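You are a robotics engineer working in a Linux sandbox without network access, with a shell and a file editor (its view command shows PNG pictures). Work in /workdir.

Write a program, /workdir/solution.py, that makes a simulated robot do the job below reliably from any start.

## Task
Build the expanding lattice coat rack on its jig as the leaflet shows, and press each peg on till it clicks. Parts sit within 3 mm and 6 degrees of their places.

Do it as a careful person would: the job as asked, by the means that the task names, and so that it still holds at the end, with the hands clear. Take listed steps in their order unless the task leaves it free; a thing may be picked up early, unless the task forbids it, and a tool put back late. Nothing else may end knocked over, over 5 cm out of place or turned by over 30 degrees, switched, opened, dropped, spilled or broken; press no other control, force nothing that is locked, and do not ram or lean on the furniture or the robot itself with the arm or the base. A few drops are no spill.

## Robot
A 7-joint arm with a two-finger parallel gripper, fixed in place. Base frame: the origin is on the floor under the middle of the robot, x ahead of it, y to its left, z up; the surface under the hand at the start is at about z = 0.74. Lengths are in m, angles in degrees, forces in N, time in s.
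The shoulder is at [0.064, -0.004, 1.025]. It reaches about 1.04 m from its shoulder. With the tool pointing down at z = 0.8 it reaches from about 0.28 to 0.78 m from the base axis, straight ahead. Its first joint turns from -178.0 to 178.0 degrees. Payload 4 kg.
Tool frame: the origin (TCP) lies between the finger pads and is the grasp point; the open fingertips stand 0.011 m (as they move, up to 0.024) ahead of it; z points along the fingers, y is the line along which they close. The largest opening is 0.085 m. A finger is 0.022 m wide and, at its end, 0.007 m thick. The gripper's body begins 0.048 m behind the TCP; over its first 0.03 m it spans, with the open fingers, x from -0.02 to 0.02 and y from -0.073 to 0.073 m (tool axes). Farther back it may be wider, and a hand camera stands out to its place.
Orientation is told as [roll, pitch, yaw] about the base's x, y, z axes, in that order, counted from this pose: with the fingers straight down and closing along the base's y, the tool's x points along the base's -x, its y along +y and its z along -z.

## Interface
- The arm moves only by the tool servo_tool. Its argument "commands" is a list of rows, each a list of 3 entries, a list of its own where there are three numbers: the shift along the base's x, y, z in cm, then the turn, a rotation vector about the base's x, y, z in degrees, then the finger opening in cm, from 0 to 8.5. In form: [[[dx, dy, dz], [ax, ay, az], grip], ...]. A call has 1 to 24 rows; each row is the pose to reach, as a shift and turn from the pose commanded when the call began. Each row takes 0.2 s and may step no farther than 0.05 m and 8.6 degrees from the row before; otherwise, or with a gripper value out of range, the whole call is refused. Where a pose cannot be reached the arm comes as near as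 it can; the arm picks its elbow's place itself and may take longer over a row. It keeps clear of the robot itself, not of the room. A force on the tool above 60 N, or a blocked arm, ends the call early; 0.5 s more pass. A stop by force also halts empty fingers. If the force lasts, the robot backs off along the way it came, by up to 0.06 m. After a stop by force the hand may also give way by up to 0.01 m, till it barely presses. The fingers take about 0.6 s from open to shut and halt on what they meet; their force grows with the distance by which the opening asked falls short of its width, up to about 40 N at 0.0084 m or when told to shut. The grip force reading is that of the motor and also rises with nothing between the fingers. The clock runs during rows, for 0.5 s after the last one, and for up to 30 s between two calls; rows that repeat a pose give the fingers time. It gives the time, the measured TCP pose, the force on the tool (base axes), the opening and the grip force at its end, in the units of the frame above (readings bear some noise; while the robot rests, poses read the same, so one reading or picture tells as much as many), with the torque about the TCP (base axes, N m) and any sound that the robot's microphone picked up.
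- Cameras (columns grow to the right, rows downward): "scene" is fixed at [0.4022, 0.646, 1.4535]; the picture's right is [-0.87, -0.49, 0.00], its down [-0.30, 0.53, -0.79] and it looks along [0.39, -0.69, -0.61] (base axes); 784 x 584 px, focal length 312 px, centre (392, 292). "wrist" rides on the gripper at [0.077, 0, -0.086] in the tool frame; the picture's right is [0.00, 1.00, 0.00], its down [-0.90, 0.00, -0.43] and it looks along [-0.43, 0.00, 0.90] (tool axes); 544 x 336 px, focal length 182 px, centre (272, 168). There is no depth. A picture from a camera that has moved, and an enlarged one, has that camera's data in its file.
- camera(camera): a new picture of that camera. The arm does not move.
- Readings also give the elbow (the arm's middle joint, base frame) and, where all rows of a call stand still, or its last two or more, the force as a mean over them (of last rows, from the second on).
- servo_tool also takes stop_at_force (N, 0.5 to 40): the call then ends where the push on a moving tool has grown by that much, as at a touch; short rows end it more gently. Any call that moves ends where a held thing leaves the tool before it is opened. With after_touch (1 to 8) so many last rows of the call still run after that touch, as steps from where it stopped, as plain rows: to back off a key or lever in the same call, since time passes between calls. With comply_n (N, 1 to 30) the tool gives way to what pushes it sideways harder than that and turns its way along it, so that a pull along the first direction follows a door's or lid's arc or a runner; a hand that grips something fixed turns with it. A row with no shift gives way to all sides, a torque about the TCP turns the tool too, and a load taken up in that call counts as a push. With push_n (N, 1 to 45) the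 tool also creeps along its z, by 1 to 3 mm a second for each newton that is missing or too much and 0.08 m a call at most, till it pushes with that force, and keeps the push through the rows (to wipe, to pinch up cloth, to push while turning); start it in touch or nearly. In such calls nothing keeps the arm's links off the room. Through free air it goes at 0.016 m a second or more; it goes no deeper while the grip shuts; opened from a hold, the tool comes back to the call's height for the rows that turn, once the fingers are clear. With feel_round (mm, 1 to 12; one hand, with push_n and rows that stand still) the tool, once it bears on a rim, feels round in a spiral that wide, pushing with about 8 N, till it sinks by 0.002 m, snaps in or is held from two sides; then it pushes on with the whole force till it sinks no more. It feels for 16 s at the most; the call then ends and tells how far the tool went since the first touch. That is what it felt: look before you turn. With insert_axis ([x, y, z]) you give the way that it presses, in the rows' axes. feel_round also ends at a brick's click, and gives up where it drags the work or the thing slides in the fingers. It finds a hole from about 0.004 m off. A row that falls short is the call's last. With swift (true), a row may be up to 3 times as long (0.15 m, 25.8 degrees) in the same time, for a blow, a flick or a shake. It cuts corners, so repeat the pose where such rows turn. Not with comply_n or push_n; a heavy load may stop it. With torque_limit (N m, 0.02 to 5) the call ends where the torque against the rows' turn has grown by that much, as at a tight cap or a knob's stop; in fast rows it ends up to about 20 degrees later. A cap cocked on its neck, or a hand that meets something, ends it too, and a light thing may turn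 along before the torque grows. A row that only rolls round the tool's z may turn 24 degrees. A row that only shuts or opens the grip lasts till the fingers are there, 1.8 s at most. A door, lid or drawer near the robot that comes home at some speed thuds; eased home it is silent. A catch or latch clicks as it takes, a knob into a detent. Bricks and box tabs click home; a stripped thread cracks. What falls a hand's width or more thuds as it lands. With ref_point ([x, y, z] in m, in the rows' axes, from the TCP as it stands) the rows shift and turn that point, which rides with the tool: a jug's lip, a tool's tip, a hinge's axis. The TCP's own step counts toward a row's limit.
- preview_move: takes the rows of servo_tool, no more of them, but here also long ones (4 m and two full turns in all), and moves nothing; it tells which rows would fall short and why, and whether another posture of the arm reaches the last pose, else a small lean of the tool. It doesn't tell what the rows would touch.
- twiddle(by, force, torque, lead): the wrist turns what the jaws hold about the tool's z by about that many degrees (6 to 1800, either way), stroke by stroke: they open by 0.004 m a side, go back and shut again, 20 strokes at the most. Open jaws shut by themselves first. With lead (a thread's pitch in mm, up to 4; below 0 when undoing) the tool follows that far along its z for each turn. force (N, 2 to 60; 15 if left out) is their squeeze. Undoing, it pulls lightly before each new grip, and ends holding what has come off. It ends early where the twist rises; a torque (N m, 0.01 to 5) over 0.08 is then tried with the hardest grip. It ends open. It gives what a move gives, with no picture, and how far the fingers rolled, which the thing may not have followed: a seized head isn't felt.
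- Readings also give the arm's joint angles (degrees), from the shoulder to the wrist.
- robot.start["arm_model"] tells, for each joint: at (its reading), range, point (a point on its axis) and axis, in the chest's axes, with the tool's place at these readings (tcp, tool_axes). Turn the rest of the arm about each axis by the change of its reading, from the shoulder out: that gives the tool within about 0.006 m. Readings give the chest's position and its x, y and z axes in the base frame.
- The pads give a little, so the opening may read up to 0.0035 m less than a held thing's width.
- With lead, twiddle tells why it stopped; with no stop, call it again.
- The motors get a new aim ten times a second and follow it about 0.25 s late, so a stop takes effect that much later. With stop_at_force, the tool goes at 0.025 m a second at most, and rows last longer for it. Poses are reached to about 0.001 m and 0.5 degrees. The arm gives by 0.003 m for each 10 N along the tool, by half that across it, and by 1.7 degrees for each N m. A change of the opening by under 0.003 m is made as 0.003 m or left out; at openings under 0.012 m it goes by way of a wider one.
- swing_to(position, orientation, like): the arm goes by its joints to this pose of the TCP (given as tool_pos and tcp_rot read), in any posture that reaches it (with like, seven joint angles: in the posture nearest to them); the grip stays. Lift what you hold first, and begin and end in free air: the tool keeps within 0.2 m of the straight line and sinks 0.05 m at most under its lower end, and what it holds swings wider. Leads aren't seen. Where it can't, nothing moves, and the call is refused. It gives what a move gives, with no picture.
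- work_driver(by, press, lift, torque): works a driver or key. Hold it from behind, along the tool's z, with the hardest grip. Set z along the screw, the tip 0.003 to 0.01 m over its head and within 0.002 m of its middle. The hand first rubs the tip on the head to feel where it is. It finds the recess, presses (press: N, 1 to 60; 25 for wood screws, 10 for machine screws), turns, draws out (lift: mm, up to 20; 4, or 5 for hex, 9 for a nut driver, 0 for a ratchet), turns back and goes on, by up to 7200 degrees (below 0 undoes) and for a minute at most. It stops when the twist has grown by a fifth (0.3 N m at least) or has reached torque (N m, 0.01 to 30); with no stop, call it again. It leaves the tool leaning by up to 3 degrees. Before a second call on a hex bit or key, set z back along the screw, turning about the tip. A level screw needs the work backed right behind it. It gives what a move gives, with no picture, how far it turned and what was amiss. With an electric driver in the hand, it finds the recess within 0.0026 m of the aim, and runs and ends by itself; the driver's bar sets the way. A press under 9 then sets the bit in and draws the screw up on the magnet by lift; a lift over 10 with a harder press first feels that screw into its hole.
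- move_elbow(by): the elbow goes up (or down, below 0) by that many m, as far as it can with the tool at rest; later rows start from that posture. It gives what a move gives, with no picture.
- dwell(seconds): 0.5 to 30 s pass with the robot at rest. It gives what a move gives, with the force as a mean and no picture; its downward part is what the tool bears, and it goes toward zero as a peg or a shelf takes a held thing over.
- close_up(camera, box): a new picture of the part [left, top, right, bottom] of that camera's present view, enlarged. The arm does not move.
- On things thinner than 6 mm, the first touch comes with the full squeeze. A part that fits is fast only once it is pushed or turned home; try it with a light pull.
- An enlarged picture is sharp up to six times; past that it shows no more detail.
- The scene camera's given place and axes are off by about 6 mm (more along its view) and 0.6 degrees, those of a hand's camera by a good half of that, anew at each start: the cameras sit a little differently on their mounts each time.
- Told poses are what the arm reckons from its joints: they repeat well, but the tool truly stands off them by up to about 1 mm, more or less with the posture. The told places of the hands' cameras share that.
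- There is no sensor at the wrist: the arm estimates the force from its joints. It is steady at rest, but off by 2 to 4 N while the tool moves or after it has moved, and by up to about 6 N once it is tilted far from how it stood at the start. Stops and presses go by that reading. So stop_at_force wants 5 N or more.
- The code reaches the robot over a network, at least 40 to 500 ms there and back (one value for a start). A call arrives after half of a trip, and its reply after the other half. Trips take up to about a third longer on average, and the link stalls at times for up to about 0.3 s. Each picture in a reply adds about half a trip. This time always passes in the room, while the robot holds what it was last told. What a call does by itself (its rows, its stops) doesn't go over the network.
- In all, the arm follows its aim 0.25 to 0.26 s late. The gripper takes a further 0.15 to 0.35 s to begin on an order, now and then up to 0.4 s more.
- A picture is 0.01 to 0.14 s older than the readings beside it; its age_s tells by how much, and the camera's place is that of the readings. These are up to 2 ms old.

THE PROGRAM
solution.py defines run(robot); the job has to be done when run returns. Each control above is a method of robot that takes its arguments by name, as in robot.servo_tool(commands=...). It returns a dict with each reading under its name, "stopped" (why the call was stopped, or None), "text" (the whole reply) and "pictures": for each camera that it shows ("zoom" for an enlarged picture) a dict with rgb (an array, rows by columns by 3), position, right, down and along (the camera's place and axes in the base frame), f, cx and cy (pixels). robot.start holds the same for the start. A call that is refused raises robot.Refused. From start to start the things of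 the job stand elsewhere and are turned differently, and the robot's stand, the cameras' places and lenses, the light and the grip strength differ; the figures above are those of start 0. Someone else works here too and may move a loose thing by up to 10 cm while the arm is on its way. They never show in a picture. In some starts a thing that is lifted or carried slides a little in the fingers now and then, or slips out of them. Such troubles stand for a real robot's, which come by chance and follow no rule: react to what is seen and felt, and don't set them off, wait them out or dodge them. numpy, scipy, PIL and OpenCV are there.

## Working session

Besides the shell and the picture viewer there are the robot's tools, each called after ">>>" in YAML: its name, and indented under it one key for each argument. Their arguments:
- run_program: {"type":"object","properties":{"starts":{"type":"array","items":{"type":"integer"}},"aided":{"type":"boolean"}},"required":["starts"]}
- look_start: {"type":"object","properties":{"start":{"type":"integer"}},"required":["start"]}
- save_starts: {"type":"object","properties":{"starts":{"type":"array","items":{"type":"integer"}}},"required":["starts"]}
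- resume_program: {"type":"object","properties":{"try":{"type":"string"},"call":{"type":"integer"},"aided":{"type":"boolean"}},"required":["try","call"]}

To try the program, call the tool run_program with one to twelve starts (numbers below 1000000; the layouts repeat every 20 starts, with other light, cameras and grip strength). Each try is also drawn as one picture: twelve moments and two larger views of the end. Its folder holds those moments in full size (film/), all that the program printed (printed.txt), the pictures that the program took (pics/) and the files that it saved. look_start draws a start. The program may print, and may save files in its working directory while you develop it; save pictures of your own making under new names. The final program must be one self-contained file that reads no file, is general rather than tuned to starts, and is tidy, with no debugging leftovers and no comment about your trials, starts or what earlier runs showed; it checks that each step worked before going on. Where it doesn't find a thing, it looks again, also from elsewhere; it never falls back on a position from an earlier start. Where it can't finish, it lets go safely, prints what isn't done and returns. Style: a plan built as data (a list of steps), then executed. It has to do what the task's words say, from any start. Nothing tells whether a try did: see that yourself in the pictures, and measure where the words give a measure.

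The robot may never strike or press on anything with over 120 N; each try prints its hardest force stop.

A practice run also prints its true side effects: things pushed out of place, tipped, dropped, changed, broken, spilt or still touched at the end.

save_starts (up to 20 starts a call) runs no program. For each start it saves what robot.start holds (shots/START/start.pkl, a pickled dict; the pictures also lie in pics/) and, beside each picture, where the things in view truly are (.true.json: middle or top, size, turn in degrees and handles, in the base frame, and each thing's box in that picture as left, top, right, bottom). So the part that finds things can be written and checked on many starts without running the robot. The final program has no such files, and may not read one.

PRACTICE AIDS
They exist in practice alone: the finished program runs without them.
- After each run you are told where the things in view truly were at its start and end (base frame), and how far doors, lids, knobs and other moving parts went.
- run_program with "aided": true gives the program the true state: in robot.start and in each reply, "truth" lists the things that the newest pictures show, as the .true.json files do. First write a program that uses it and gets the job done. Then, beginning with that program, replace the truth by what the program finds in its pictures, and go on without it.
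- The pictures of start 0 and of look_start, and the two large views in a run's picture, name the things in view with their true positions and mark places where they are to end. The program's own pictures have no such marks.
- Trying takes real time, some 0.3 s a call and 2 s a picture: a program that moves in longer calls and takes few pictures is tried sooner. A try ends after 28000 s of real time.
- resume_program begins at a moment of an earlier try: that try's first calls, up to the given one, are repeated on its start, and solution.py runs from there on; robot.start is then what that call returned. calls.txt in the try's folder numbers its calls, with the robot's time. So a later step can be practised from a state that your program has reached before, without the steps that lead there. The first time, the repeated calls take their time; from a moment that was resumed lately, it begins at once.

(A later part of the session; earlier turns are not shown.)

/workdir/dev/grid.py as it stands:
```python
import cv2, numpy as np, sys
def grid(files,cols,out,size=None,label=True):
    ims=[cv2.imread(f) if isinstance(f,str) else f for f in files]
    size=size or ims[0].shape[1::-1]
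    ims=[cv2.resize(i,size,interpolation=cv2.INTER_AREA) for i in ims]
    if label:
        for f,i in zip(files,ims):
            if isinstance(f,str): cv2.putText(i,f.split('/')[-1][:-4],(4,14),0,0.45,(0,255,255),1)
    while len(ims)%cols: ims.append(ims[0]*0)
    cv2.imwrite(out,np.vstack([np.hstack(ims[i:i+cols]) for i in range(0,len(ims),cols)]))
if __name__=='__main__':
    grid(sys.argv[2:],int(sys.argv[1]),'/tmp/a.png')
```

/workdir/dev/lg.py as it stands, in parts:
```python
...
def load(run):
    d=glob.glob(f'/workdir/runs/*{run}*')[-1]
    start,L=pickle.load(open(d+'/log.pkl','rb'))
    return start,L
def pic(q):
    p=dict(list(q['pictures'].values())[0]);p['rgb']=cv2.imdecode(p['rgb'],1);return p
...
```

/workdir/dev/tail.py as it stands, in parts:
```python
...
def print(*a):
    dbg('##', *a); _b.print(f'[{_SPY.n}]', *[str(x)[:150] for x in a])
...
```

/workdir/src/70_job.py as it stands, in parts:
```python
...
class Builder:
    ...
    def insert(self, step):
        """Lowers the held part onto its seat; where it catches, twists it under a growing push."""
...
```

>>> run_program:
  starts: [4,5,6,17,18,19]

```text
start 4: the program ran to its end; ended at 671 s after 384 calls; force stops 0; side effects: none; picture: runs/017_start4/film.png
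truly, at the start (base frame, m): pivot pin middle [0.596, 0.237, 0.766], turned -90.0 degrees; pivot pin middle [0.642, 0.237, 0.766], turned -90.0 degrees; pivot pin middle [0.688, 0.237, 0.766], turned -90.0 degrees; pivot pin middle [0.734, 0.237, 0.766], turned -90.0 degrees; pivot pin middle [0.619, 0.193, 0.766], turned -90.0 degrees; pivot pin middle [0.665, 0.193, 0.766], turned -90.0 degrees; pivot pin middle [0.711, 0.193, 0.766], turned -90.0 degrees; short slat middle [0.785, -0.451, 0.753], turned 16.0 degrees; long slat middle [0.685, -0.306, 0.755], turned 0.0 degrees; short slat middle [0.549, -0.438, 0.753], turned 0.0 degrees; short slat middle [0.747, -0.365, 0.755], turned -3.0 degrees; long slat middle [0.685, -0.25, 0.755], turned 0.0 degrees; short slat middle [0.476, -0.283, 0.745], turned -34.0 degrees; coat peg middle [0.596, 0.347, 0.775], turned 0.0 degrees; coat peg middle [0.642, 0.347, 0.775], turned 0.0 degrees; coat peg middle [0.688, 0.347, 0.775], turned 0.0 degrees
truly, at the end (base frame, m): pivot pin middle [0.582, 0.043, 0.769], turned -95.0 degrees; pivot pin middle [0.65, -0.025, 0.769], turned -90.0 degrees; pivot pin middle [0.718, 0.043, 0.769], turned -90.0 degrees; pivot pin middle [0.65, 0.111, 0.769], turned -89.0 degrees; pivot pin middle [0.718, -0.093, 0.769], turned -22.0 degrees; pivot pin middle [0.65, -0.161, 0.769], turned -90.0 degrees; pivot pin middle [0.582, -0.093, 0.769], turned -90.0 degrees; short slat middle [0.785, -0.451, 0.753], turned 16.0 degrees; long slat middle [0.651, -0.025, 0.77], turned 45.0 degrees; short slat middle [0.617, 0.077, 0.77], turned 45.0 degrees; short slat middle [0.616, -0.128, 0.76], turned -45.0 degrees; long slat middle [0.65, -0.024, 0.76], turned -45.0 degrees; short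 slat middle [0.684, 0.077, 0.76], turned -45.0 degrees; coat peg middle [0.596, 0.347, 0.775], turned 0.0 degrees; coat peg middle [0.642, 0.347, 0.775], turned 0.0 degrees; coat peg middle [0.688, 0.347, 0.775], turned 0.0 degrees
[59] Trying to fit the pin at far right: the arm stopped: stopped in row 4: the held thing left the tool; the commanded pose is now the measured one.
[280] Trying to fit the short slat at right - far right: the arm stopped: stopped in row 5: the arm was blocked; the commanded pose is now the measured one.
[289] Trying to fit the short slat at right - far right: the arm stopped: stopped in row 5: the arm was blocked; the commanded pose is now the measured one.
[298] Trying to fit the short slat at right - far right: the arm stopped: stopped in row 6: the arm was blocked; the commanded pose is now the measured one.
[307] Trying to fit the short slat at right - far right: the arm stopped: stopped in row 6: the arm was blocked; the commanded pose is now the measured one.
[316] Trying to fit the short slat at right - far right: the arm stopped: stopped in row 5: the arm was blocked; the commanded pose is now the measured one.
[325] Trying to fit the short slat at right - far right: the arm stopped: stopped in row 6: the arm was blocked; the commanded pose is now the measured one.
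[334] Trying to fit the short slat at right - far right: the arm stopped: stopped in row 6: the arm was blocked; the commanded pose is now the measured one.
[343] Trying to fit the short slat at right - far right: the arm stopped: stopped in row 6: the arm was blocked; the commanded pose is now the measured one.
[352] Trying to fit the short slat at right - far right: the arm stopped: stopped in row 6: the arm was blocked; the commanded pose is now the measured one.
[361] Trying to fit the short slat at right - far right: the arm stopped: stopped in row 6: the arm was blocked; the commanded pose is now the measured one.
[370] Trying to fit the short slat at right - far right: the arm stopped: stopped in row 6: the arm was blocked; the commanded pose is now the measured one.
[379] Trying to fit the short slat at right - far right: the arm stopped: stopped in row 6: the arm was blocked; the commanded pose is now the measured one.
[383] Giving up: too many tries to fit the short slat at right - far right.
[384] Not done: fit the short slat at right - far right; fit the peg at right; press the peg at right; fit the peg at far right; press the peg at far right;

start 5: the program ran to its end; ended at 694 s after 470 calls; force stops 0; side effects: none; picture: runs/017_start5/film.png
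truly, at the start (base frame, m): pivot pin middle [0.596, 0.237, 0.766], turned -90.0 degrees; pivot pin middle [0.642, 0.236, 0.766], turned -86.0 degrees; pivot pin middle [0.688, 0.237, 0.766], turned -90.0 degrees; pivot pin middle [0.734, 0.237, 0.766], turned -90.0 degrees; pivot pin middle [0.619, 0.193, 0.766], turned -90.0 degrees; pivot pin middle [0.664, 0.192, 0.766], turned -81.0 degrees; pivot pin middle [0.711, 0.193, 0.766], turned -90.0 degrees; short slat middle [0.727, -0.477, 0.745], turned -13.0 degrees; long slat middle [0.691, -0.315, 0.755], turned 0.0 degrees; short slat middle [0.581, -0.457, 0.745], turned 0.0 degrees; short slat middle [0.776, -0.392, 0.755], turned -3.0 degrees; long slat middle [0.68, -0.234, 0.755], turned 6.0 degrees; short slat middle [0.47, -0.305, 0.745], turned -6.0 degrees; coat peg middle [0.596, 0.347, 0.775], turned 0.0 degrees; coat peg middle [0.642, 0.347, 0.775], turned 0.0 degrees; coat peg middle [0.688, 0.347, 0.775], turned 0.0 degrees
truly, at the end (base frame, m): short slat middle [0.683, -0.127, 0.77], turned 45.0 degrees; long slat middle [0.649, -0.025, 0.77], turned 45.0 degrees; short slat middle [0.616, 0.077, 0.77], turned 45.0 degrees; short slat middle [0.615, -0.127, 0.76], turned -45.0 degrees; long slat middle [0.65, -0.025, 0.76], turned -45.0 degrees; short slat middle [0.684, 0.077, 0.76], turned -45.0 degrees; coat peg middle [0.582, 0.043, 0.804], turned -1.0 degrees; coat peg middle [0.649, -0.025, 0.804], turned 0.0 degrees; coat peg middle [0.717, 0.043, 0.804], turned 0.0 degrees; coat peg middle [0.65, 0.111, 0.804], turned 0.0 degrees; coat peg middle [0.717, -0.093, 0.804], turned 0.0 degrees; coat peg middle [0.649, -0.161, 0.804], turned 0.0 degrees; coat peg middle [0.581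, -0.093, 0.805], turned 0.0 degrees; leaflet middle [0.883, 0.044, 0.873], turned -82.0 degrees
[470] The rack is built and every peg has clicked.

start 6: the program ran to its end; ended at 625 s after 364 calls; force stops 0; side effects: none; picture: runs/017_start6/film.png
truly, at the start (base frame, m): pivot pin middle [0.596, 0.237, 0.766], turned -90.0 degrees; pivot pin middle [0.642, 0.237, 0.766], turned -90.0 degrees; pivot pin middle [0.688, 0.237, 0.766], turned -90.0 degrees; pivot pin middle [0.734, 0.237, 0.766], turned -90.0 degrees; pivot pin middle [0.619, 0.193, 0.766], turned -90.0 degrees; pivot pin middle [0.665, 0.193, 0.766], turned -90.0 degrees; pivot pin middle [0.711, 0.193, 0.766], turned -90.0 degrees; short slat middle [0.757, -0.424, 0.755], turned 13.0 degrees; long slat middle [0.685, -0.306, 0.755], turned 0.0 degrees; short slat middle [0.593, -0.457, 0.75], turned -4.0 degrees; short slat middle [0.751, -0.357, 0.755], turned -2.0 degrees; long slat middle [0.627, -0.229, 0.755], turned -9.0 degrees; short slat middle [0.527, -0.387, 0.751], turned 17.0 degrees; coat peg middle [0.596, 0.347, 0.775], turned 0.0 degrees; coat peg middle [0.642, 0.347, 0.775], turned 0.0 degrees; coat peg middle [0.688, 0.347, 0.775], turned 0.0 degrees
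truly, at the end (base frame, m): pivot pin middle [0.582, 0.043, 0.769], turned -96.0 degrees; pivot pin middle [0.65, -0.025, 0.769], turned -90.0 degrees; pivot pin middle [0.718, 0.043, 0.769], turned -90.0 degrees; pivot pin middle [0.65, 0.111, 0.769], turned -90.0 degrees; pivot pin middle [0.718, -0.093, 0.769], turned -90.0 degrees; pivot pin middle [0.65, -0.161, 0.769], turned -90.0 degrees; pivot pin middle [0.582, -0.093, 0.769], turned -90.0 degrees; short slat middle [0.757, -0.424, 0.755], turned 13.0 degrees; long slat middle [0.65, -0.024, 0.76], turned -45.0 degrees; short slat middle [0.593, -0.457, 0.75], turned -4.0 degrees; short slat middle [0.685, 0.077, 0.76], turned -45.0 degrees; long slat middle [0.45, -0.025, 0.745], turned -90.0 degrees; short slat middle [0.615, -0.127, 0.76], turned -45.0 degrees; coat peg middle [0.596, 0.347, 0.775], turned 0.0 degrees; coat peg middle [0.642, 0.347, 0.775], turned 0.0 degrees; coat peg middle [0.688, 0.347, 0.775], turned 0.0 degrees
[168] Trying to fit the long slat at near left - middle - far right: the long slat sits too askew in the fingers.
[188] Trying to fit the long slat at near left - middle - far right: there is no room to grasp the long slat.
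[259] Trying to fit the long slat at near right - middle - far left: there is no room to grasp the long slat.
[268] Trying to fit the long slat at near right - middle - far left: there is no room to grasp the long slat.
[277] Trying to fit the long slat at near right - middle - far left: there is no room to grasp the long slat.
[286] Trying to fit the long slat at near right - middle - far left: there is no room to grasp the long slat.
[295] Trying to fit the long slat at near right - middle - far left: there is no room to grasp the long slat.
[304] Trying to fit the long slat at near right - middle - far left: there is no room to grasp the long slat.
[313] Trying to fit the long slat at near right - middle - far left: there is no room to grasp the long slat.
[322] Trying to fit the long slat at near right - middle - far left: there is no room to grasp the long slat.
[331] Trying to fit the long slat at near right - middle - far left: there is no room to grasp the long slat.
[340] Trying to fit the long slat at near right - middle - far left: there is no room to grasp the long slat.
[349] Trying to fit the long slat at near right - middle - far left: there is no room to grasp the long slat.
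[358] Trying to fit the long slat at near right - middle - far left: there is no room to grasp the long slat.
[363] Giving up: too many tries to fit the long slat at near right - middle - far left.
[364] Not done: fit the long slat at near right - middle - far left; fit the short slat at near left - left; fit the short slat at right - far right; fit th

start 17: the program ran to its end; ended at 762 s after 477 calls; force stops 0; side effects: none; picture: runs/017_start17/film.png
truly, at the start (base frame, m): pivot pin middle [0.596, 0.237, 0.766], turned -90.0 degrees; pivot pin middle [0.642, 0.237, 0.766], turned -90.0 degrees; pivot pin middle [0.688, 0.237, 0.766], turned -90.0 degrees; pivot pin middle [0.733, 0.238, 0.766], turned -84.0 degrees; pivot pin middle [0.619, 0.193, 0.766], turned -78.0 degrees; pivot pin middle [0.665, 0.193, 0.766], turned -90.0 degrees; pivot pin middle [0.711, 0.193, 0.766], turned -90.0 degrees; short slat middle [0.833, -0.439, 0.752], turned -2.0 degrees; long slat middle [0.688, -0.296, 0.755], turned 3.0 degrees; short slat middle [0.599, -0.412, 0.755], turned 2.0 degrees; short slat middle [0.782, -0.399, 0.755], turned 0.0 degrees; long slat middle [0.68, -0.246, 0.755], turned 0.0 degrees; short slat middle [0.611, -0.354, 0.755], turned -13.0 degrees; coat peg middle [0.596, 0.347, 0.775], turned 0.0 degrees; coat peg middle [0.642, 0.347, 0.775], turned 0.0 degrees; coat peg middle [0.688, 0.347, 0.775], turned 0.0 degrees
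truly, at the end (base frame, m): short slat middle [0.684, -0.126, 0.77], turned 45.0 degrees; long slat middle [0.65, -0.025, 0.77], turned 45.0 degrees; short slat middle [0.616, -0.127, 0.76], turned -45.0 degrees; short slat middle [0.615, 0.077, 0.77], turned 45.0 degrees; long slat middle [0.65, -0.024, 0.76], turned -45.0 degrees; short slat middle [0.684, 0.077, 0.76], turned -45.0 degrees; coat peg middle [0.582, 0.043, 0.805], turned 0.0 degrees; coat peg middle [0.649, -0.025, 0.804], turned 1.0 degrees; coat peg middle [0.717, 0.044, 0.804], turned 0.0 degrees; coat peg middle [0.649, 0.111, 0.804], turned 1.0 degrees; coat peg middle [0.717, -0.093, 0.804], turned 0.0 degrees; coat peg middle [0.65, -0.161, 0.804], turned 0.0 degrees; coat peg middle [0.581, -0.093, 0.804], turned 0.0 degrees
[477] The rack is built and every peg has clicked.

start 18: the program ran to its end; ended at 654 s after 474 calls; force stops 0; side effects: none; picture: runs/017_start18/film.png
truly, at the start (base frame, m): pivot pin middle [0.596, 0.237, 0.766], turned -90.0 degrees; pivot pin middle [0.642, 0.237, 0.766], turned -90.0 degrees; pivot pin middle [0.688, 0.237, 0.766], turned -90.0 degrees; pivot pin middle [0.734, 0.237, 0.766], turned -90.0 degrees; pivot pin middle [0.619, 0.193, 0.766], turned -90.0 degrees; pivot pin middle [0.665, 0.193, 0.766], turned -90.0 degrees; pivot pin middle [0.711, 0.193, 0.766], turned -90.0 degrees; short slat middle [0.896, -0.295, 0.745], turned 8.0 degrees; long slat middle [0.686, -0.305, 0.755], turned 3.0 degrees; short slat middle [0.473, -0.295, 0.745], turned 22.0 degrees; short slat middle [0.782, -0.366, 0.755], turned 13.0 degrees; long slat middle [0.68, -0.244, 0.755], turned 1.0 degrees; short slat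 middle [0.546, -0.379, 0.753], turned -2.0 degrees; coat peg middle [0.596, 0.347, 0.775], turned 0.0 degrees; coat peg middle [0.642, 0.347, 0.775], turned 0.0 degrees; coat peg middle [0.688, 0.347, 0.775], turned 0.0 degrees
truly, at the end (base frame, m): short slat middle [0.615, 0.077, 0.77], turned 45.0 degrees; long slat middle [0.649, -0.025, 0.77], turned 45.0 degrees; short slat middle [0.684, 0.077, 0.76], turned -45.0 degrees; short slat middle [0.616, -0.127, 0.76], turned -45.0 degrees; long slat middle [0.65, -0.025, 0.76], turned -45.0 degrees; short slat middle [0.684, -0.127, 0.77], turned 45.0 degrees; coat peg middle [0.582, 0.043, 0.804], turned 0.0 degrees; coat peg middle [0.649, -0.025, 0.804], turned 0.0 degrees; coat peg middle [0.717, 0.043, 0.804], turned 0.0 degrees; coat peg middle [0.649, 0.111, 0.804], turned 0.0 degrees; coat peg middle [0.717, -0.092, 0.804], turned 0.0 degrees; coat peg middle [0.649, -0.161, 0.804], turned 0.0 degrees; coat peg middle [0.581, -0.093, 0.804], turned 0.0 degrees
[474] The rack is built and every peg has clicked.

start 19: the program ran to its end; ended at 850 s after 564 calls; force stops 0; side effects: none; picture: runs/017_start19/film.png
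truly, at the start (base frame, m): pivot pin middle [0.596, 0.237, 0.766], turned -90.0 degrees; pivot pin middle [0.642, 0.237, 0.766], turned -90.0 degrees; pivot pin middle [0.688, 0.237, 0.766], turned -90.0 degrees; pivot pin middle [0.734, 0.237, 0.766], turned -90.0 degrees; pivot pin middle [0.619, 0.193, 0.766], turned -90.0 degrees; pivot pin middle [0.665, 0.193, 0.766], turned -90.0 degrees; pivot pin middle [0.711, 0.193, 0.766], turned -90.0 degrees; short slat middle [0.774, -0.428, 0.755], turned 28.0 degrees; long slat middle [0.719, -0.304, 0.755], turned 3.0 degrees; short slat middle [0.588, -0.454, 0.75], turned 0.0 degrees; short slat middle [0.765, -0.349, 0.755], turned -1.0 degrees; long slat middle [0.624, -0.228, 0.755], turned -7.0 degrees; short slat middle [0.52, -0.343, 0.751], turned 10.0 degrees; coat peg middle [0.596, 0.347, 0.775], turned 0.0 degrees; coat peg middle [0.642, 0.347, 0.775], turned 0.0 degrees; coat peg middle [0.688, 0.347, 0.775], turned 0.0 degrees
truly, at the end (base frame, m): pivot pin middle [0.718, 0.043, 0.769], turned -91.0 degrees; pivot pin middle [0.582, -0.093, 0.769], turned -90.0 degrees; pivot pin middle [0.65, -0.025, 0.769], turned -90.0 degrees; pivot pin middle [0.582, 0.043, 0.769], turned -90.0 degrees; pivot pin middle [0.65, -0.161, 0.769], turned -90.0 degrees; pivot pin middle [0.65, 0.111, 0.769], turned -169.0 degrees; pivot pin middle [0.718, -0.093, 0.769], turned -11.0 degrees; short slat middle [0.774, -0.428, 0.755], turned 28.0 degrees; long slat middle [0.65, -0.025, 0.77], turned 45.0 degrees; short slat middle [0.616, 0.077, 0.77], turned 45.0 degrees; short slat middle [0.616, -0.126, 0.76], turned -45.0 degrees; long slat middle [0.65, -0.025, 0.76], turned -45.0 degrees; short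 slat middle [0.684, 0.077, 0.76], turned -45.0 degrees; coat peg middle [0.596, 0.347, 0.775], turned 0.0 degrees; coat peg middle [0.642, 0.347, 0.775], turned 0.0 degrees; coat peg middle [0.688, 0.347, 0.775], turned 0.0 degrees
[40] Trying to fit the pin at right: the arm stopped: stopped in row 9: the held thing left the tool; the commanded pose is now the measured one.
[48] Trying to fit the pin at right: the pin isn't where it was.
[110] Trying to fit the pin at far right: the arm stopped: stopped in row 4: the held thing left the tool; the commanded pose is now the measured one.
[119] Trying to fit the pin at far right: the pin isn't where it was.
[185] Trying to fit the pin at near right: the pin isn't where it was.
[195] Trying to fit the pin at near right: there is no room to grasp the pin.
[299] Trying to fit the pin at left: there is no room to grasp the pin.
[428] Trying to fit the short slat at near left - left: there is no room to grasp the short slat.
[471] Trying to fit the short slat at right - far right: there is no room to grasp the short slat.
[479] Trying to fit the short slat at right - far right: there is no room to grasp the short slat.
[487] Trying to fit the short slat at right - far right: there is no room to grasp the short slat.
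[495] Trying to fit the short slat at right - far right: there is no room to grasp the short slat.
[503] Trying to fit the short slat at right - far right: there is no room to grasp the short slat.
[511] Trying to fit the short slat at right - far right: there is no room to grasp the short slat.
[519] Trying to fit the short slat at right - far right: there is no room to grasp the short slat.
[527] Trying to fit the short slat at right - far right: there is no room to grasp the short slat.
[535] Trying to fit the short slat at right - far right: there is no room to grasp the short slat.
[543] Trying to fit the short slat at right - far right: there is no room to grasp the short slat.
[551] Trying to fit the short slat at right - far right: there is no room to grasp the short slat.
[559] Trying to fit the short slat at right - far right: there is no room to grasp the short slat.
[563] Giving up: too many tries to fit the short slat at right - far right.
[564] Not done: fit the short slat at right - far right; fit the peg at right; press the peg at right; fit the peg at far right; press the peg at far right;
```

```bash
cd /workdir; awk -F'[][ ]' '$2>=268 && $2<=292' runs/017_start4/dbg.txt | cut -c1-220; python dev/lg.py calls 017_start4 270 290; cat /tmp/j.py; python /tmp/j.py 017_start4 272 282
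```

```text
[270 478s]   as held [ 0.3  1.  -0.6 -0.   0.3  0.1] 0.96
[270 478s]   in hand [ 0.3  1.  -0.6 -0.   0.3  0.1] 0.96 22.0
[272 483s]   down [-0.2 -0.5 -0.2 -0.3 -0.1 -0.2] [-0.8 -0.2  0.1]
[275 486s]   in place fit the short slat at near left - left [ 0.  -0.4 -0.5 -0.7  0.3 -0.2] 0.94 1.21 0.99
[275 486s] fit the short slat at right - far right 
[279 492s]   located short slat [ 785.4 -450.3  753.7   20.1   -5.1   16.2] 0.81 0.96 0.99
[279 492s]   grasp [ 771.  -454.5  772.3  180.   -45.1   16.2] held [  -2.6    0.    23.7 -159.9  -40.     0. ] 34.1
[280 496s] !! stopped in row 5: the arm was blocked; the commanded pose is now the measured one
[280 496s] ## Trying to fit the short slat at right - far right: the arm stopped: stopped in row 5: the arm was blocked; the commanded pose is now the measured one.
[280 496s] fit the short slat at right - far right upset
[282 500s]   in place fit the short slat at right - far right [ 0.9 -0.2 -1.  -0.  -1.   0.3] 0.19 2.39 0.13
[283 500s]   in place fit the short slat at near left - left [ 0.5 -0.4 -0.6  0.1  0.1 -0.2] 0.95 1.01 0.93
[284 500s]   in place fit the long slat at near right - middle - far left [ 0.7 -0.1 -0.4  4.9  0.5 -0.1] 0.99 2.51 0.99
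[284 500s] fit the short slat at right - far right 
[288 507s]   located short slat [ 785.4 -450.4  753.    19.7   -5.2   16.2] 0.81 0.96 1.0
[288 507s]   grasp [ 771.  -454.6  771.5  180.   -45.2   16.2] held [  -2.5    0.    23.7 -160.3  -40.     0. ] 34.08
[289 511s] !! stopped in row 5: the arm was blocked; the commanded pose is now the measured one
[289 511s] ## Trying to fit the short slat at right - far right: the arm stopped: stopped in row 5: the arm was blocked; the commanded pose is now the measured one.
[289 511s] fit the short slat at right - far right upset
[291 515s]   in place fit the short slat at right - far right [ 0.7 -0.8 -1.3  0.3 -1.4  0. ] 0.18 3.11 0.13
[292 515s]   in place fit the short slat at near left - left [ 0.3 -0.3 -0.7  0.2  0.1 -0.2] 0.98 0.99 0.94
270 close_up
271 servo_tool 4 {} [14.5 13.2 -6.4] [0.6169, 0.077, 0.8191] [0.2, 0.8, -135.3] [-2.4, 0.0, 0.3] 0.022 26.9  
272 servo_tool 6 {'stop_at_force': 14} [  0.    0.  -29.1] [0.6165, 0.0766, 0.7902] [0.3, 0.7, -135.3] [-0.8, -0.2, 0.1] 0.022 26.6  
273 servo_tool 2 {} [0. 0. 0.] [0.6165, 0.0767, 0.7899] [0.3, 0.7, -135.3] [-0.3, -0.2, -1.4] 0.03 0.0  
274 servo_tool 4 {} [ 0.   0.  23.2] [0.6162, 0.0769, 0.8134] [0.3, 0.7, -135.3] [0.3, 0.4, -2.5] 0.03 0.0  
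275 close_up
276 servo_tool 12 {} [  94.1 -432.4   51.4] [0.7104, -0.3555, 0.8644] [0.2, 10.1, 179.7] [-1.2, 1.3, -0.2] 0.03 0.0  
277 close_up
278 servo_tool 5 {} [-18.1 -94.5 -14.4] [0.6924, -0.45, 0.8504] [0.2, 20.3, 179.9] [-1.2, 1.2, -1.4] 0.03 0.0  
279 close_up
280 servo_tool 6 {} [ 78.6  -4.6 -47.6] [0.7653, -0.4488, 0.8089] [-0.4, 42.2, -165.5] [-1.0, 2.6, -1.6] 0.034 0.0 stopped in row 5: the arm was blocked; the commanded pose is 
281 servo_tool 13 {} [-125.9  424.6  173. ] [0.6384, -0.0267, 0.9834] [0.3, 5.0, -179.8] [-1.8, -0.2, -2.3] 0.0853 0.0  
282 close_up
283 close_up
284 close_up
285 servo_tool 10 {} [  73.8 -329.1 -119.1] [0.7122, -0.356, 0.8639] [-0.3, 9.8, 179.8] [-0.5, 1.5, -1.8] 0.0853 0.0  
286 close_up
287 servo_tool 5 {} [-18.1 -94.5 -14.4] [0.6944, -0.4506, 0.8502] [-0.1, 19.7, 179.9] [-1.4, 1.7, -0.1] 0.0853 0.0  
288 close_up
289 servo_tool 6 {} [ 76.9  -4.3 -48. ] [0.7655, -0.4487, 0.8101] [-0.6, 41.7, -165.6] [-2.0, 3.3, 1.0] 0.0344 0.1 stopped in row 5: the arm was blocked; the commanded pose is 
290 servo_tool 13 {} [-126.1  424.5  171.8] [0.6386, -0.0256, 0.9822] [0.0, 5.3, -180.0] [-1.3, 0.9, -1.0] 0.0853 0.0  
import sys; sys.path.insert(0,'/workdir/dev')
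import lg, numpy as np
start,L=lg.load(sys.argv[1])
for n,name,kw,q in L:
    if int(sys.argv[2])<=n<=int(sys.argv[3]) and 'tool_pos' in q:
        print(n,name,q['tool_pos'],q['tcp_rot'],q.get('joint angles',q.get('joint_angles')),q.get('elbow'))
272 servo_tool [0.6165, 0.0766, 0.7902] [0.3, 0.7, -135.3] [2.0, 49.6, -10.1, 80.8, 9.8, 49.8, 29.8] [0.3789, 0.006, 1.2991]
273 servo_tool [0.6165, 0.0767, 0.7899] [0.3, 0.7, -135.3] [2.0, 49.6, -10.1, 80.8, 9.8, 49.8, 29.8] [0.3801, 0.0058, 1.298]
274 servo_tool [0.6162, 0.0769, 0.8134] [0.3, 0.7, -135.3] [1.9, 47.5, -10.4, 80.0, 9.5, 52.6, 30.0] [0.3702, 0.005, 1.3102]
276 servo_tool [0.7104, -0.3555, 0.8644] [0.2, 10.1, 179.7] [-31.6, 65.0, -3.3, 31.4, -1.9, 74.9, 30.5] [0.3818, -0.204, 1.2029]
278 servo_tool [0.6924, -0.45, 0.8504] [0.2, 20.3, 179.9] [-42.8, 65.6, -8.2, 35.6, -6.0, 63.3, 42.3] [0.337, -0.2641, 1.1988]
280 servo_tool [0.7653, -0.4488, 0.8089] [-0.4, 42.2, -165.5] [-50.0, 78.6, -25.3, 27.9, -15.2, 55.4, 70.4] [0.32, -0.3189, 1.1109]
281 servo_tool [0.6384, -0.0267, 0.9834] [0.3, 5.0, -179.8] [-2.5, 35.8, 0.5, 67.8, -0.3, 71.3, 3.1] [0.306, -0.0161, 1.3661]
```

```bash
cd /workdir && awk -F'[][ ]' '$2>=150 && $2<=270' runs/017_start6/dbg.txt | grep -v "in place" | cut -c1-220; echo; awk -F'[][ ]' '$2>=420 && $2<=480' runs/017_start19/dbg.txt | grep -v "in place" | cut -c1-220
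```

```text
[151 209s]   down [ 0.5 -0.2  0.3 -0.2  0.1  0. ] [-1.   0.4  2.2]
[154 212s] fit the long slat at near left - middle - far right 
[158 216s]   located long slat [ 644.7 -231.9  755.2   -1.    -0.    -9.1] 0.42 0.76 0.97
[158 216s]   grasp [ 656.6 -233.8  774.7  180.    -0.    -9.1] held [-12.    0.   19.5 179.    0.    0. ] 32.18
[160 237s]   still [-0.6  0.2  0.   0.  -0.  -0. ] 0.67
[163 241s]   gripped 21.9 [ 0.3 -0.5  0.3 -0.  -0.   0.1]
[168 247s]   as held [ 0.7  1.  -1.  -0.2 -0.  -0. ] 0.66
[168 247s]   in hand [-18.3   0.9   0.1  -2.2   0.2  -0. ] 0.96 21.9
[168 247s] ## Trying to fit the long slat at near left - middle - far right: the long slat sits too askew in the fingers.
[168 247s] fit the long slat at near left - middle - far right upset
[171 252s]   as held [ 0.  -0.6  0.5  0.4  0.  -0. ] 0.99
[171 252s]   in hand [ 0.  -0.6  0.5  0.4  0.  -0. ] 0.99 21.9
[171 252s]   put down [450.5 -54.6 765.8 180.   -0.2 -90. ] [450.3 -24.1 747.1  -2.8   0.  -89.9]
[184 262s] fit the long slat at near left - middle - far right 
[188 267s]   located long slat [449.6 -24.  745.   -7.9  -0.4 -89.5] 0.85 0.99 0.98
[188 267s] ## Trying to fit the long slat at near left - middle - far right: there is no room to grasp the long slat.
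[188 267s] fit the long slat at near left - middle - far right upset
[197 283s] fit the long slat at near left - middle - far right 
[201 288s]   located long slat [ 685.3 -305.7  755.7   -0.8    0.    -0.1] 0.78 1.0 0.98
[201 288s]   grasp [ 685.3 -305.7  775.2  180.     0.    -0.1] held [  0.   -0.   19.5 179.2   0.   -0. ] 32.14
[203 297s]   still [0.  0.2 0.1 0.  0.  0. ] 0.98
[206 301s]   gripped 21.9 [-0.  -0.7 -0.2  0.3  0.1 -0.1]
[210 307s]   as held [-0.6  1.1  0.4 -3.2  0.4 -0. ] 0.99
[210 307s]   in hand [-0.6  1.1  0.4 -3.2  0.4 -0. ] 0.99 21.9
[212 310s]   down [-0.2  0.4  0.7  0.2  0.1 -0.1] [-2.9  0.3  3.1]
[215 313s] fit the short slat at left - far left 
[220 319s]   located short slat [ 751.4 -356.1  755.8   -1.1    0.    -2.5] 0.71 0.99 0.99
[220 319s]   grasp [ 749.6 -356.   777.3  180.   -15.    -2.5] held [ -3.8   0.   21.3 178.9 -15.    0. ] 32.18
[222 323s]   still [-0.2  0.   0.1  0.   0.  -0. ] 1.0
[225 327s]   gripped 21.9 [-0.5 -0.2  0.2  0.2  0.1  0.1]
[232 337s]   as held [ 0.3  0.2 -0.6  0.9  0.7 -0.1] 0.95
[232 337s]   in hand [ 0.3  0.2 -0.6  0.9  0.7 -0.1] 0.95 21.9
[234 341s]   down [ 0.   0.4 -0.2  0.3  0.1 -0.2] [0.1 0.6 2.7]
[237 344s] fit the short slat at near right - right 
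[241 349s]   located short slat [ 527.4 -386.4  752.7   -2.2   -5.8   16.6] 0.77 1.0 0.98
[241 349s]   grasp [ 525.5 -387.   771.8  180.    -5.8   16.6] held [ -0.    0.   19.3 177.8   0.    0. ] 32.36
[243 353s]   still [ 0.4 -0.3 -0.   0.   0.  -0.1] 0.99
[246 357s]   gripped 21.9 [-0.2  0.4 -0.8 -0.1  0.1 -0.2]
[250 362s]   as held [-0.4 -0.2 -0.6  0.2  0.5  0. ] 0.95
[250 362s]   in hand [-0.4 -0.2 -0.6  0.2  0.5  0. ] 0.95 21.9
[252 366s]   down [-0.4 -0.3 -0.4  0.1  0.2  0.1] [1.  0.4 0. ]
[255 369s] fit the long slat at near right - middle - far left 
[259 373s]   located long slat [449.8 -24.  745.7  -7.4  -0.1 -89.6] 0.85 1.0 0.98
[259 373s] ## Trying to fit the long slat at near right - middle - far left: there is no room to grasp the long slat.
[259 373s] fit the long slat at near right - middle - far left upset
[264 391s] fit the long slat at near right - middle - far left 
[268 396s]   located long slat [449.6 -23.9 745.3  -7.6  -0.3 -89.6] 0.85 0.99 0.98
[268 396s] ## Trying to fit the long slat at near right - middle - far left: there is no room to grasp the long slat.
[268 396s] fit the long slat at near right - middle - far left upset

[420 658s]   down [ 0.2 -0.3 -0.1  0.  -0.  -0. ] [-0.2 -0.2  0.7]
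[423 660s] fit the short slat at near left - left 
[428 666s]   located short slat [ 773.3 -427.9  755.8   -0.6   -0.3   28.5] 0.71 0.96 0.99
[428 666s] ## Trying to fit the short slat at near left - left: there is no room to grasp the short slat.
[428 666s] fit the short slat at near left - left upset
[431 670s] fit the short slat at near left - left 
[435 675s]   located short slat [ 587.7 -453.1  752.3   35.     0.1   -0.1] 0.76 0.95 1.0
[435 675s]   grasp [ 587.7 -453.1  769.2  180.     0.1   -0.1] held [   0.     0.    16.9 -145.     0.     0. ] 33.76
[437 679s]   still [ 0.9 -0.3 -0.1  0.  -0.   0.1] 0.94
[440 683s]   gripped 23.6 [-0.3 -0.3 -0.1  0.1  0.1 -0. ]
[445 690s]   as held [ 0.4 -1.7 -1.5  1.1  0.4 -0.4] 0.85
[445 690s]   in hand [ 0.5 -1.6 -1.4  1.2  0.4 -0.4] 0.86 23.6
[445 690s]   put down [450.5 -23.8 770.6 180.   -0.6 -90. ] [449.6 -24.8 751.6  36.1   0.  -90.1]
[449 697s] fit the short slat at near left - left 
[453 702s]   located short slat [456.1 -24.9 745.   -2.7  -0.1 -89.3] 0.84 1.0 0.98
[453 702s]   grasp [457.  -24.8 764.7 177.3  -0.1 -89.3] held [  0.    0.   19.7 180.    0.    0. ] 25.0
[455 716s]   still [ 0.1  0.   0.   0.   0.1 -0. ] 0.91
[458 719s]   gripped 22.3 [-0.3  0.5 -0.2  0.   0.1 -0. ]
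[462 727s]   as held [-0.3 -0.4 -0.2  2.1  0.4 -0. ] 0.96
[462 727s]   in hand [-0.3 -0.4 -0.2  2.1  0.4 -0. ] 0.96 22.0
[464 730s]   down [-0.2 -0.2 -0.3  0.  -0.  -0.3] [-1.   0.7  0.9]
[467 733s] fit the short slat at right - far right 
[471 738s]   located short slat [ 773.4 -427.7  755.8   -0.5   -0.3   28.5] 0.72 0.98 0.99
[471 738s] ## Trying to fit the short slat at right - far right: there is no room to grasp the short slat.
[471 738s] fit the short slat at right - far right upset
[475 743s] fit the short slat at right - far right 
[479 748s]   located short slat [ 773.5 -428.1  755.5   -0.6   -0.1   28.4] 0.72 0.97 0.98
[479 748s] ## Trying to fit the short slat at right - far right: there is no room to grasp the short slat.
[479 748s] fit the short slat at right - far right upset
```

```bash
cd /workdir && python - <<'EOF'
import sys; sys.path.insert(0,'dev')
import lg,cv2
from grid import grid
ims=[]
for run,ns in (('017_start4',(277,279)),('017_start6',(156,158,186,188)),('017_start19',(426,428,453))):
    start,L=lg.load(run)
    for n,name,kw,q in L:
        if n in ns and q['pictures']:
            im=(255*(lg.pic(q)['rgb'][:,:,::-1]/255.)**.8).astype('u1').copy();cv2.putText(im,run[4:]+' '+str(n),(4,20),0,.7,(0,255,255),2);ims.append(im)
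grid(ims,3,'/tmp/a.png',size=(544,336))
start,L=lg.load('017_start4')
print([q['text'] for n,_,_,q in L if n==280][0])
print(start['arm_model'])
EOF
```

```text
time_s: 496.4
tool_pos: [0.7653, -0.4488, 0.8089]
tcp_rot: [-0.4, 42.2, -165.5]
force: [-1.0, 2.6, -1.6]
wrist_torque: [-0.2, -0.24, -0.23]
width: 0.034
gripper_force: 0.0
joint angles: [-50.0, 78.6, -25.3, 27.9, -15.2, 55.4, 70.4]
elbow: [0.32, -0.3189, 1.1109]
joints allow a turn about the tool's z of: [250.0, -110.0]
the forearm leant on something, up to 29 N
chest position: [-0.0001, 0.0003, 1.0248]
chest axes: [[1.0, 0.0, 0.0001], [0.0, 1.0, -0.0004], [-0.0001, 0.0004, 1.0]]
stops so far: 1
stopped in row 5: the arm was blocked; the commanded pose is now the measured one
{'at': [120.75, -45.27, 79.08, 91.27, 44.64, 96.8, 140.5], 'range': [[-175.0, 175.0], [-126.0, 126.0], [-175.0, 175.0], [2.0, 145.0], [-175.0, 175.0], [-117.0, 117.0], [-175.0, 175.0]], 'point': [[0.06, 0.0, -0.1284], [0.0646, 0.0027, 0.0], [0.1465, -0.1224, 0.1481], [0.2196, -0.2477, 0.3006], [0.3763, -0.1132, 0.3298], [0.4575, -0.0464, 0.3424], [0.4575, -0.0462, 0.1749]], 'axis': [[0.0, 0.0, 1.0], [-0.8594, -0.5113, 0.0], [-0.3632, 0.6106, -0.7038], [-0.5161, 0.4971, 0.6976], [-0.7675, -0.63, -0.1189], [-0.6345, 0.7729, -0.0001], [-0.0005, -0.0002, 1.0]], 'slides': [False, False, False, False, False, False, False], 'tcp': [0.4575, -0.0462, 0.0329], 'tool_axes': [[-1.0, 0.0021, -0.0005], [0.0021, 1.0, 0.0002], [0.0005, 0.0002, -1.0]]}
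```

View /tmp/a.png

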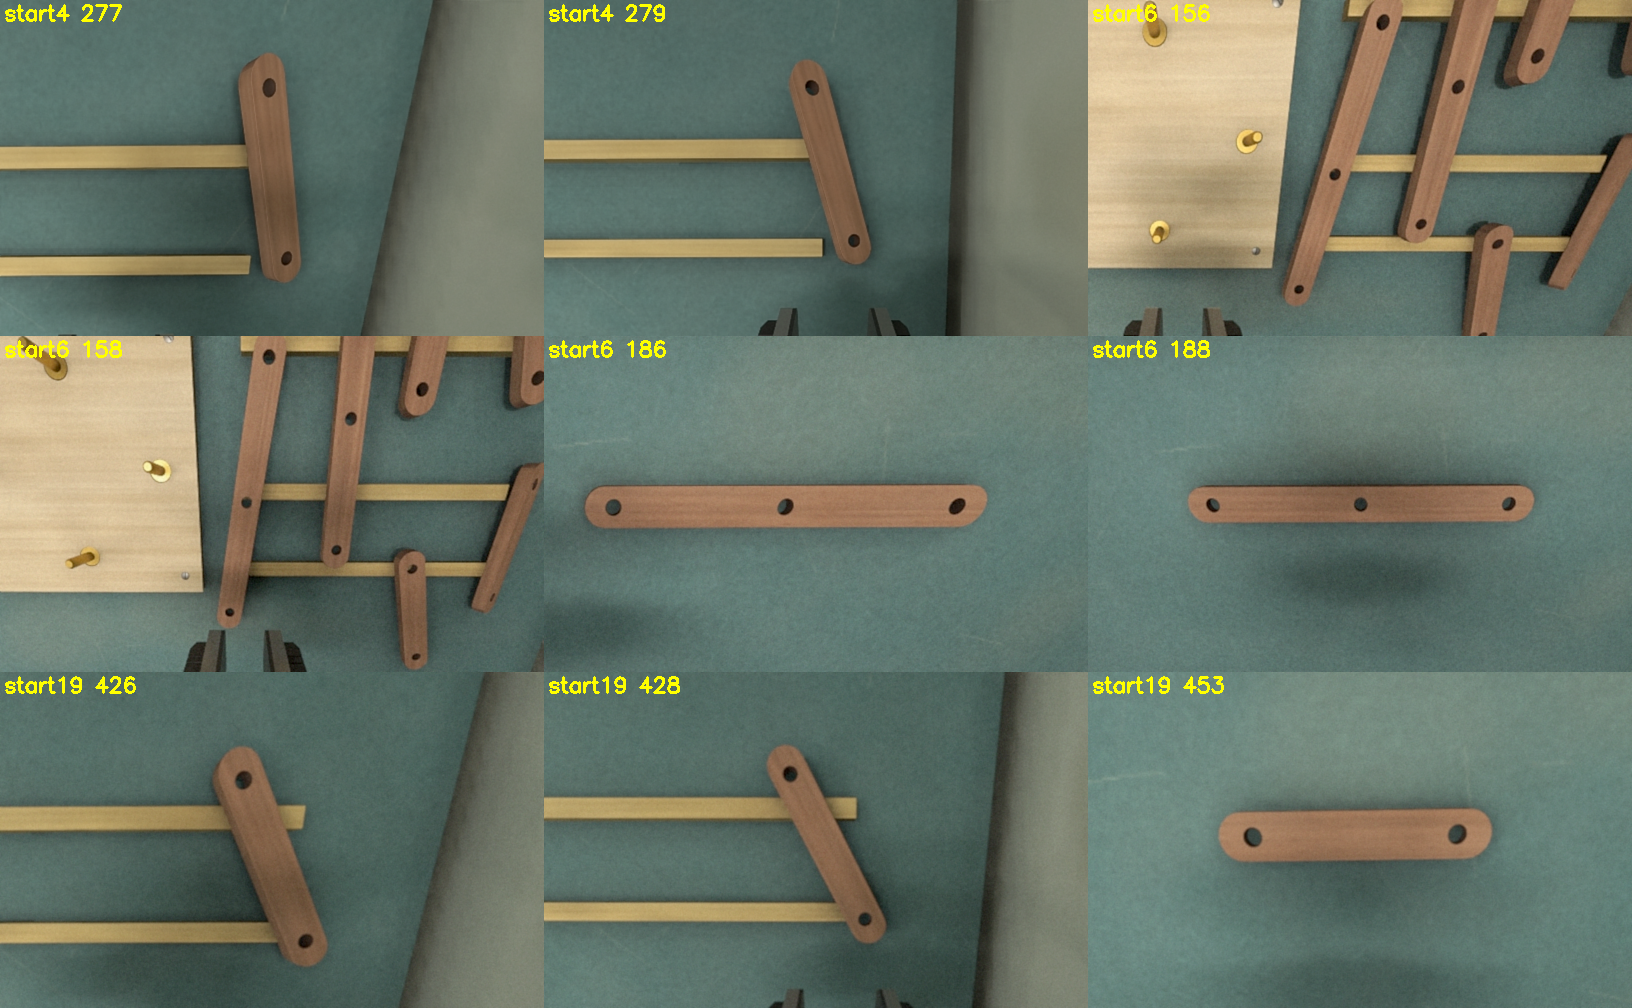

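```bash
cd /workdir && python - <<'EOF'
import sys,glob; sys.path.insert(0,'dev')
import lg
for d in sorted(glob.glob('runs/01[4-7]*')):
    try: start,L=lg.load(d[5:])
    except Exception as e: continue
    for n,name,kw,q in L:
        for l in q['text'].split('\n'):
            if 'leant' in l or 'touch' in l: print(d,n,l,q['tool_pos'],q['tcp_rot'],q['elbow'])
EOF
ls runs/017_start4 runs/017_start4/film | head -40
```

```text
runs/017_start4 280 the forearm leant on something, up to 29 N [0.7653, -0.4488, 0.8089] [-0.4, 42.2, -165.5] [0.32, -0.3189, 1.1109]
runs/017_start4 281 the forearm leant on something, up to 21 N [0.6384, -0.0267, 0.9834] [0.3, 5.0, -179.8] [0.306, -0.0161, 1.3661]
runs/017_start4 289 the forearm leant on something, up to 28 N [0.7655, -0.4487, 0.8101] [-0.6, 41.7, -165.6] [0.325, -0.3149, 1.111]
runs/017_start4 290 the forearm leant on something, up to 13 N [0.6386, -0.0256, 0.9822] [0.0, 5.3, -180.0] [0.3049, -0.011, 1.3661]
runs/017_start4 298 the forearm leant on something, up to 42 N [0.7739, -0.4467, 0.8145] [0.3, 43.6, -164.0] [0.327, -0.3149, 1.1069]
runs/017_start4 299 the forearm leant on something, up to 21 N [0.6394, -0.0254, 0.9832] [0.0, 5.0, 179.8] [0.3073, -0.007, 1.365]
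runs/017_start4 307 the forearm leant on something, up to 69 N [0.7756, -0.4445, 0.8132] [0.8, 44.3, -162.9] [0.3269, -0.3149, 1.1061]
runs/017_start4 308 the forearm leant on something, up to 18 N [0.6392, -0.0263, 0.9827] [0.3, 5.3, -179.8] [0.306, -0.0041, 1.3659]
runs/017_start4 316 the forearm leant on something, up to 36 N [0.7644, -0.4487, 0.8104] [-0.5, 41.6, -165.3] [0.329, -0.311, 1.1141]
runs/017_start4 317 the forearm leant on something, up to 24 N [0.6395, -0.0256, 0.9836] [0.0, 5.5, -179.9] [0.305, -0.003, 1.3669]
runs/017_start4 325 the forearm leant on something, up to 43 N [0.7777, -0.4442, 0.813] [0.9, 44.5, -162.8] [0.3301, -0.3131, 1.1039]
runs/017_start4 326 the forearm leant on something, up to 19 N [0.6384, -0.027, 0.9816] [0.2, 5.1, -179.9] [0.3068, -0.0009, 1.3661]
runs/017_start4 334 the forearm leant on something, up to 88 N [0.7768, -0.4441, 0.8155] [1.1, 44.8, -162.4] [0.3278, -0.3131, 1.107]
runs/017_start4 335 the forearm leant on something, up to 21 N [0.6386, -0.0261, 0.9808] [0.0, 5.1, 179.5] [0.3071, 0.0001, 1.366]
runs/017_start4 343 the forearm leant on something, up to 43 N [0.7789, -0.4432, 0.816] [0.6, 44.7, -163.0] [0.3309, -0.312, 1.105]
runs/017_start4 344 the forearm leant on something, up to 7 N [0.6389, -0.0257, 0.9822] [0.0, 5.1, -179.8] [0.3069, 0.0, 1.365]
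runs/017_start4 352 the forearm leant on something, up to 46 N [0.776, -0.4329, 0.8128] [0.4, 44.4, -163.6] [0.327, -0.3101, 1.1222]
runs/017_start4 361 the forearm leant on something, up to 72 N [0.7731, -0.4452, 0.8129] [-0.3, 43.7, -164.5] [0.3309, -0.311, 1.109]
runs/017_start4 362 the forearm leant on something, up to 21 N [0.6394, -0.025, 0.9838] [0.0, 5.2, -179.9] [0.307, 0.0009, 1.3661]
runs/017_start4 370 the forearm leant on something, up to 42 N [0.7697, -0.4476, 0.8109] [-0.1, 43.0, -164.6] [0.3289, -0.3111, 1.1131]
runs/017_start4 371 the forearm leant on something, up to 6 N [0.638, -0.0257, 0.9824] [0.0, 4.9, 179.8] [0.3069, 0.001, 1.3649]
runs/017_start4 379 the forearm leant on something, up to 39 N [0.7692, -0.4482, 0.8087] [-0.1, 42.5, -164.8] [0.3311, -0.311, 1.1101]
runs/017_start4 380 the forearm leant on something, up to 11 N [0.6388, -0.026, 0.9837] [0.0, 5.3, -179.9] [0.3059, 0.0001, 1.3661]
runs/017_start4:
calls.txt
dbg.txt
film
film.png
log.pkl
pics
printed.txt
snap.pkl
solution.py

runs/017_start4/film:
00_0s.png
01_25s.png
02_75s.png
03_110s.png
04_142s.png
05_183s.png
06_226s.png
07_279s.png
08_347s.png
09_457s.png
10_572s.png
11_671s.png
```

View /workdir/runs/017_start4/film.png

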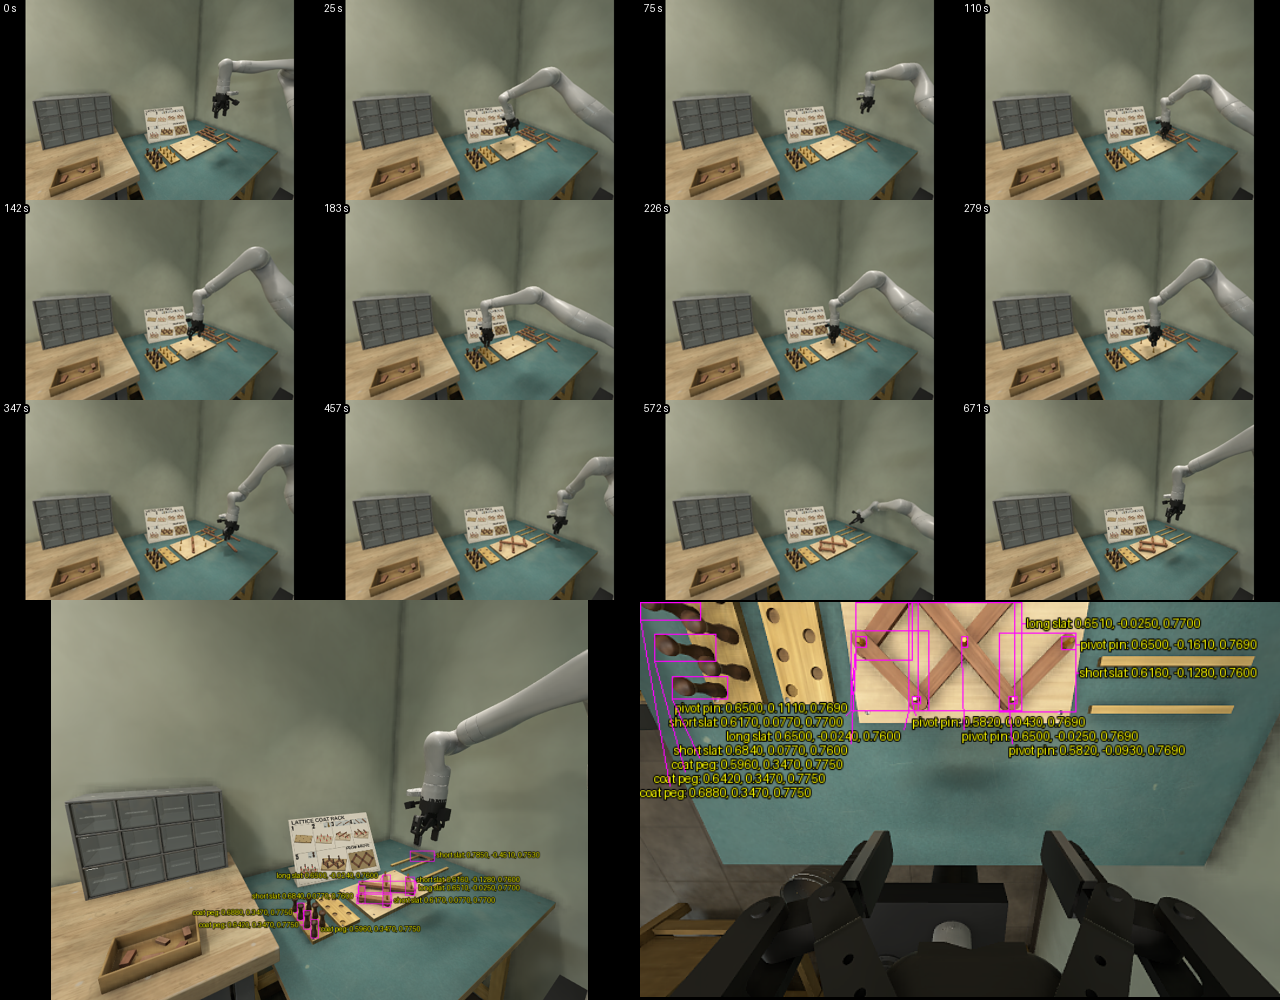

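```bash
cd /workdir && ls shots/0 shots/0/pics && python - <<'EOF'
import sys,glob,pickle,cv2,numpy as np; sys.path.insert(0,'dev')
from grid import grid
ims=[]
for s in range(20):
    d=pickle.load(open(f'shots/{s}/start.pkl','rb'));p=d['pictures']['scene']
    im=np.asarray(p['rgb'])[:,:,::-1].copy();cv2.putText(im,str(s),(4,40),0,1.4,(0,255,255),3);ims.append(im)
    print(s,np.round(p['position'],2),np.round(p['along'],2),d['tool_pos'])
grid(ims,5,'/tmp/a.png',size=(392,292))
EOF
```

```text
shots/0:
pics
start.pkl

shots/0/pics:
000_scene.json
000_scene.png
000_scene.true.json
000_wrist.json
000_wrist.png
000_wrist.true.json
0 [0.4  0.65 1.45] [ 0.39 -0.69 -0.61] [0.334, 0.267, 0.985]
1 [0.05 0.65 1.29] [ 0.27 -0.72 -0.64] [0.5178, 0.0397, 0.9938]
2 [0.4  0.5  1.29] [-0.01 -0.71 -0.7 ] [0.4824, -0.1714, 1.0372]
3 [0.05 0.65 1.29] [ 0.43 -0.79 -0.43] [0.446, -0.1118, 1.0786]
4 [0.06 0.65 1.3 ] [ 0.84 -0.51 -0.18] [0.4575, -0.0461, 1.0577]
5 [0.4  0.64 1.29] [-0.01 -0.88 -0.48] [0.4336, 0.1323, 0.9899]
6 [0.05 0.65 1.29] [ 0.44 -0.77 -0.47] [0.4239, 0.1781, 1.0507]
7 [0.4  0.65 1.45] [ 0.11 -0.64 -0.76] [0.3346, 0.3329, 1.0388]
8 [0.05 0.65 1.45] [ 0.56 -0.71 -0.42] [0.3471, -0.2874, 1.0098]
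9 [0.4  0.5  1.29] [ 0.43 -0.54 -0.72] [0.4212, 0.1837, 1.07]
10 [0.05 0.65 1.45] [ 0.83 -0.41 -0.37] [0.4581, -0.0452, 1.0733]
11 [0.4  0.5  1.29] [ 0.22 -0.69 -0.69] [0.4798, -0.0492, 1.079]
12 [0.4  0.65 1.29] [-0.06 -0.8  -0.6 ] [0.4216, -0.1939, 1.079]
13 [0.05 0.65 1.45] [ 0.49 -0.57 -0.66] [0.4423, -0.1253, 1.0711]
14 [0.4  0.65 1.45] [-0.21 -0.71 -0.68] [0.508, -0.0753, 1.084]
15 [0.4  0.5  1.29] [ 0.33 -0.64 -0.69] [0.3252, 0.3249, 0.9949]
16 [0.05 0.65 1.3 ] [ 0.79 -0.56 -0.26] [0.4479, 0.1032, 1.0539]
17 [0.05 0.65 1.3 ] [ 0.71 -0.53 -0.46] [0.446, 0.3099, 1.0359]
18 [0.4  0.5  1.45] [ 0.15 -0.66 -0.74] [0.4596, 0.0021, 1.0623]
19 [0.05 0.65 1.29] [ 0.4  -0.84 -0.37] [0.4691, 0.2385, 1.0825]
```

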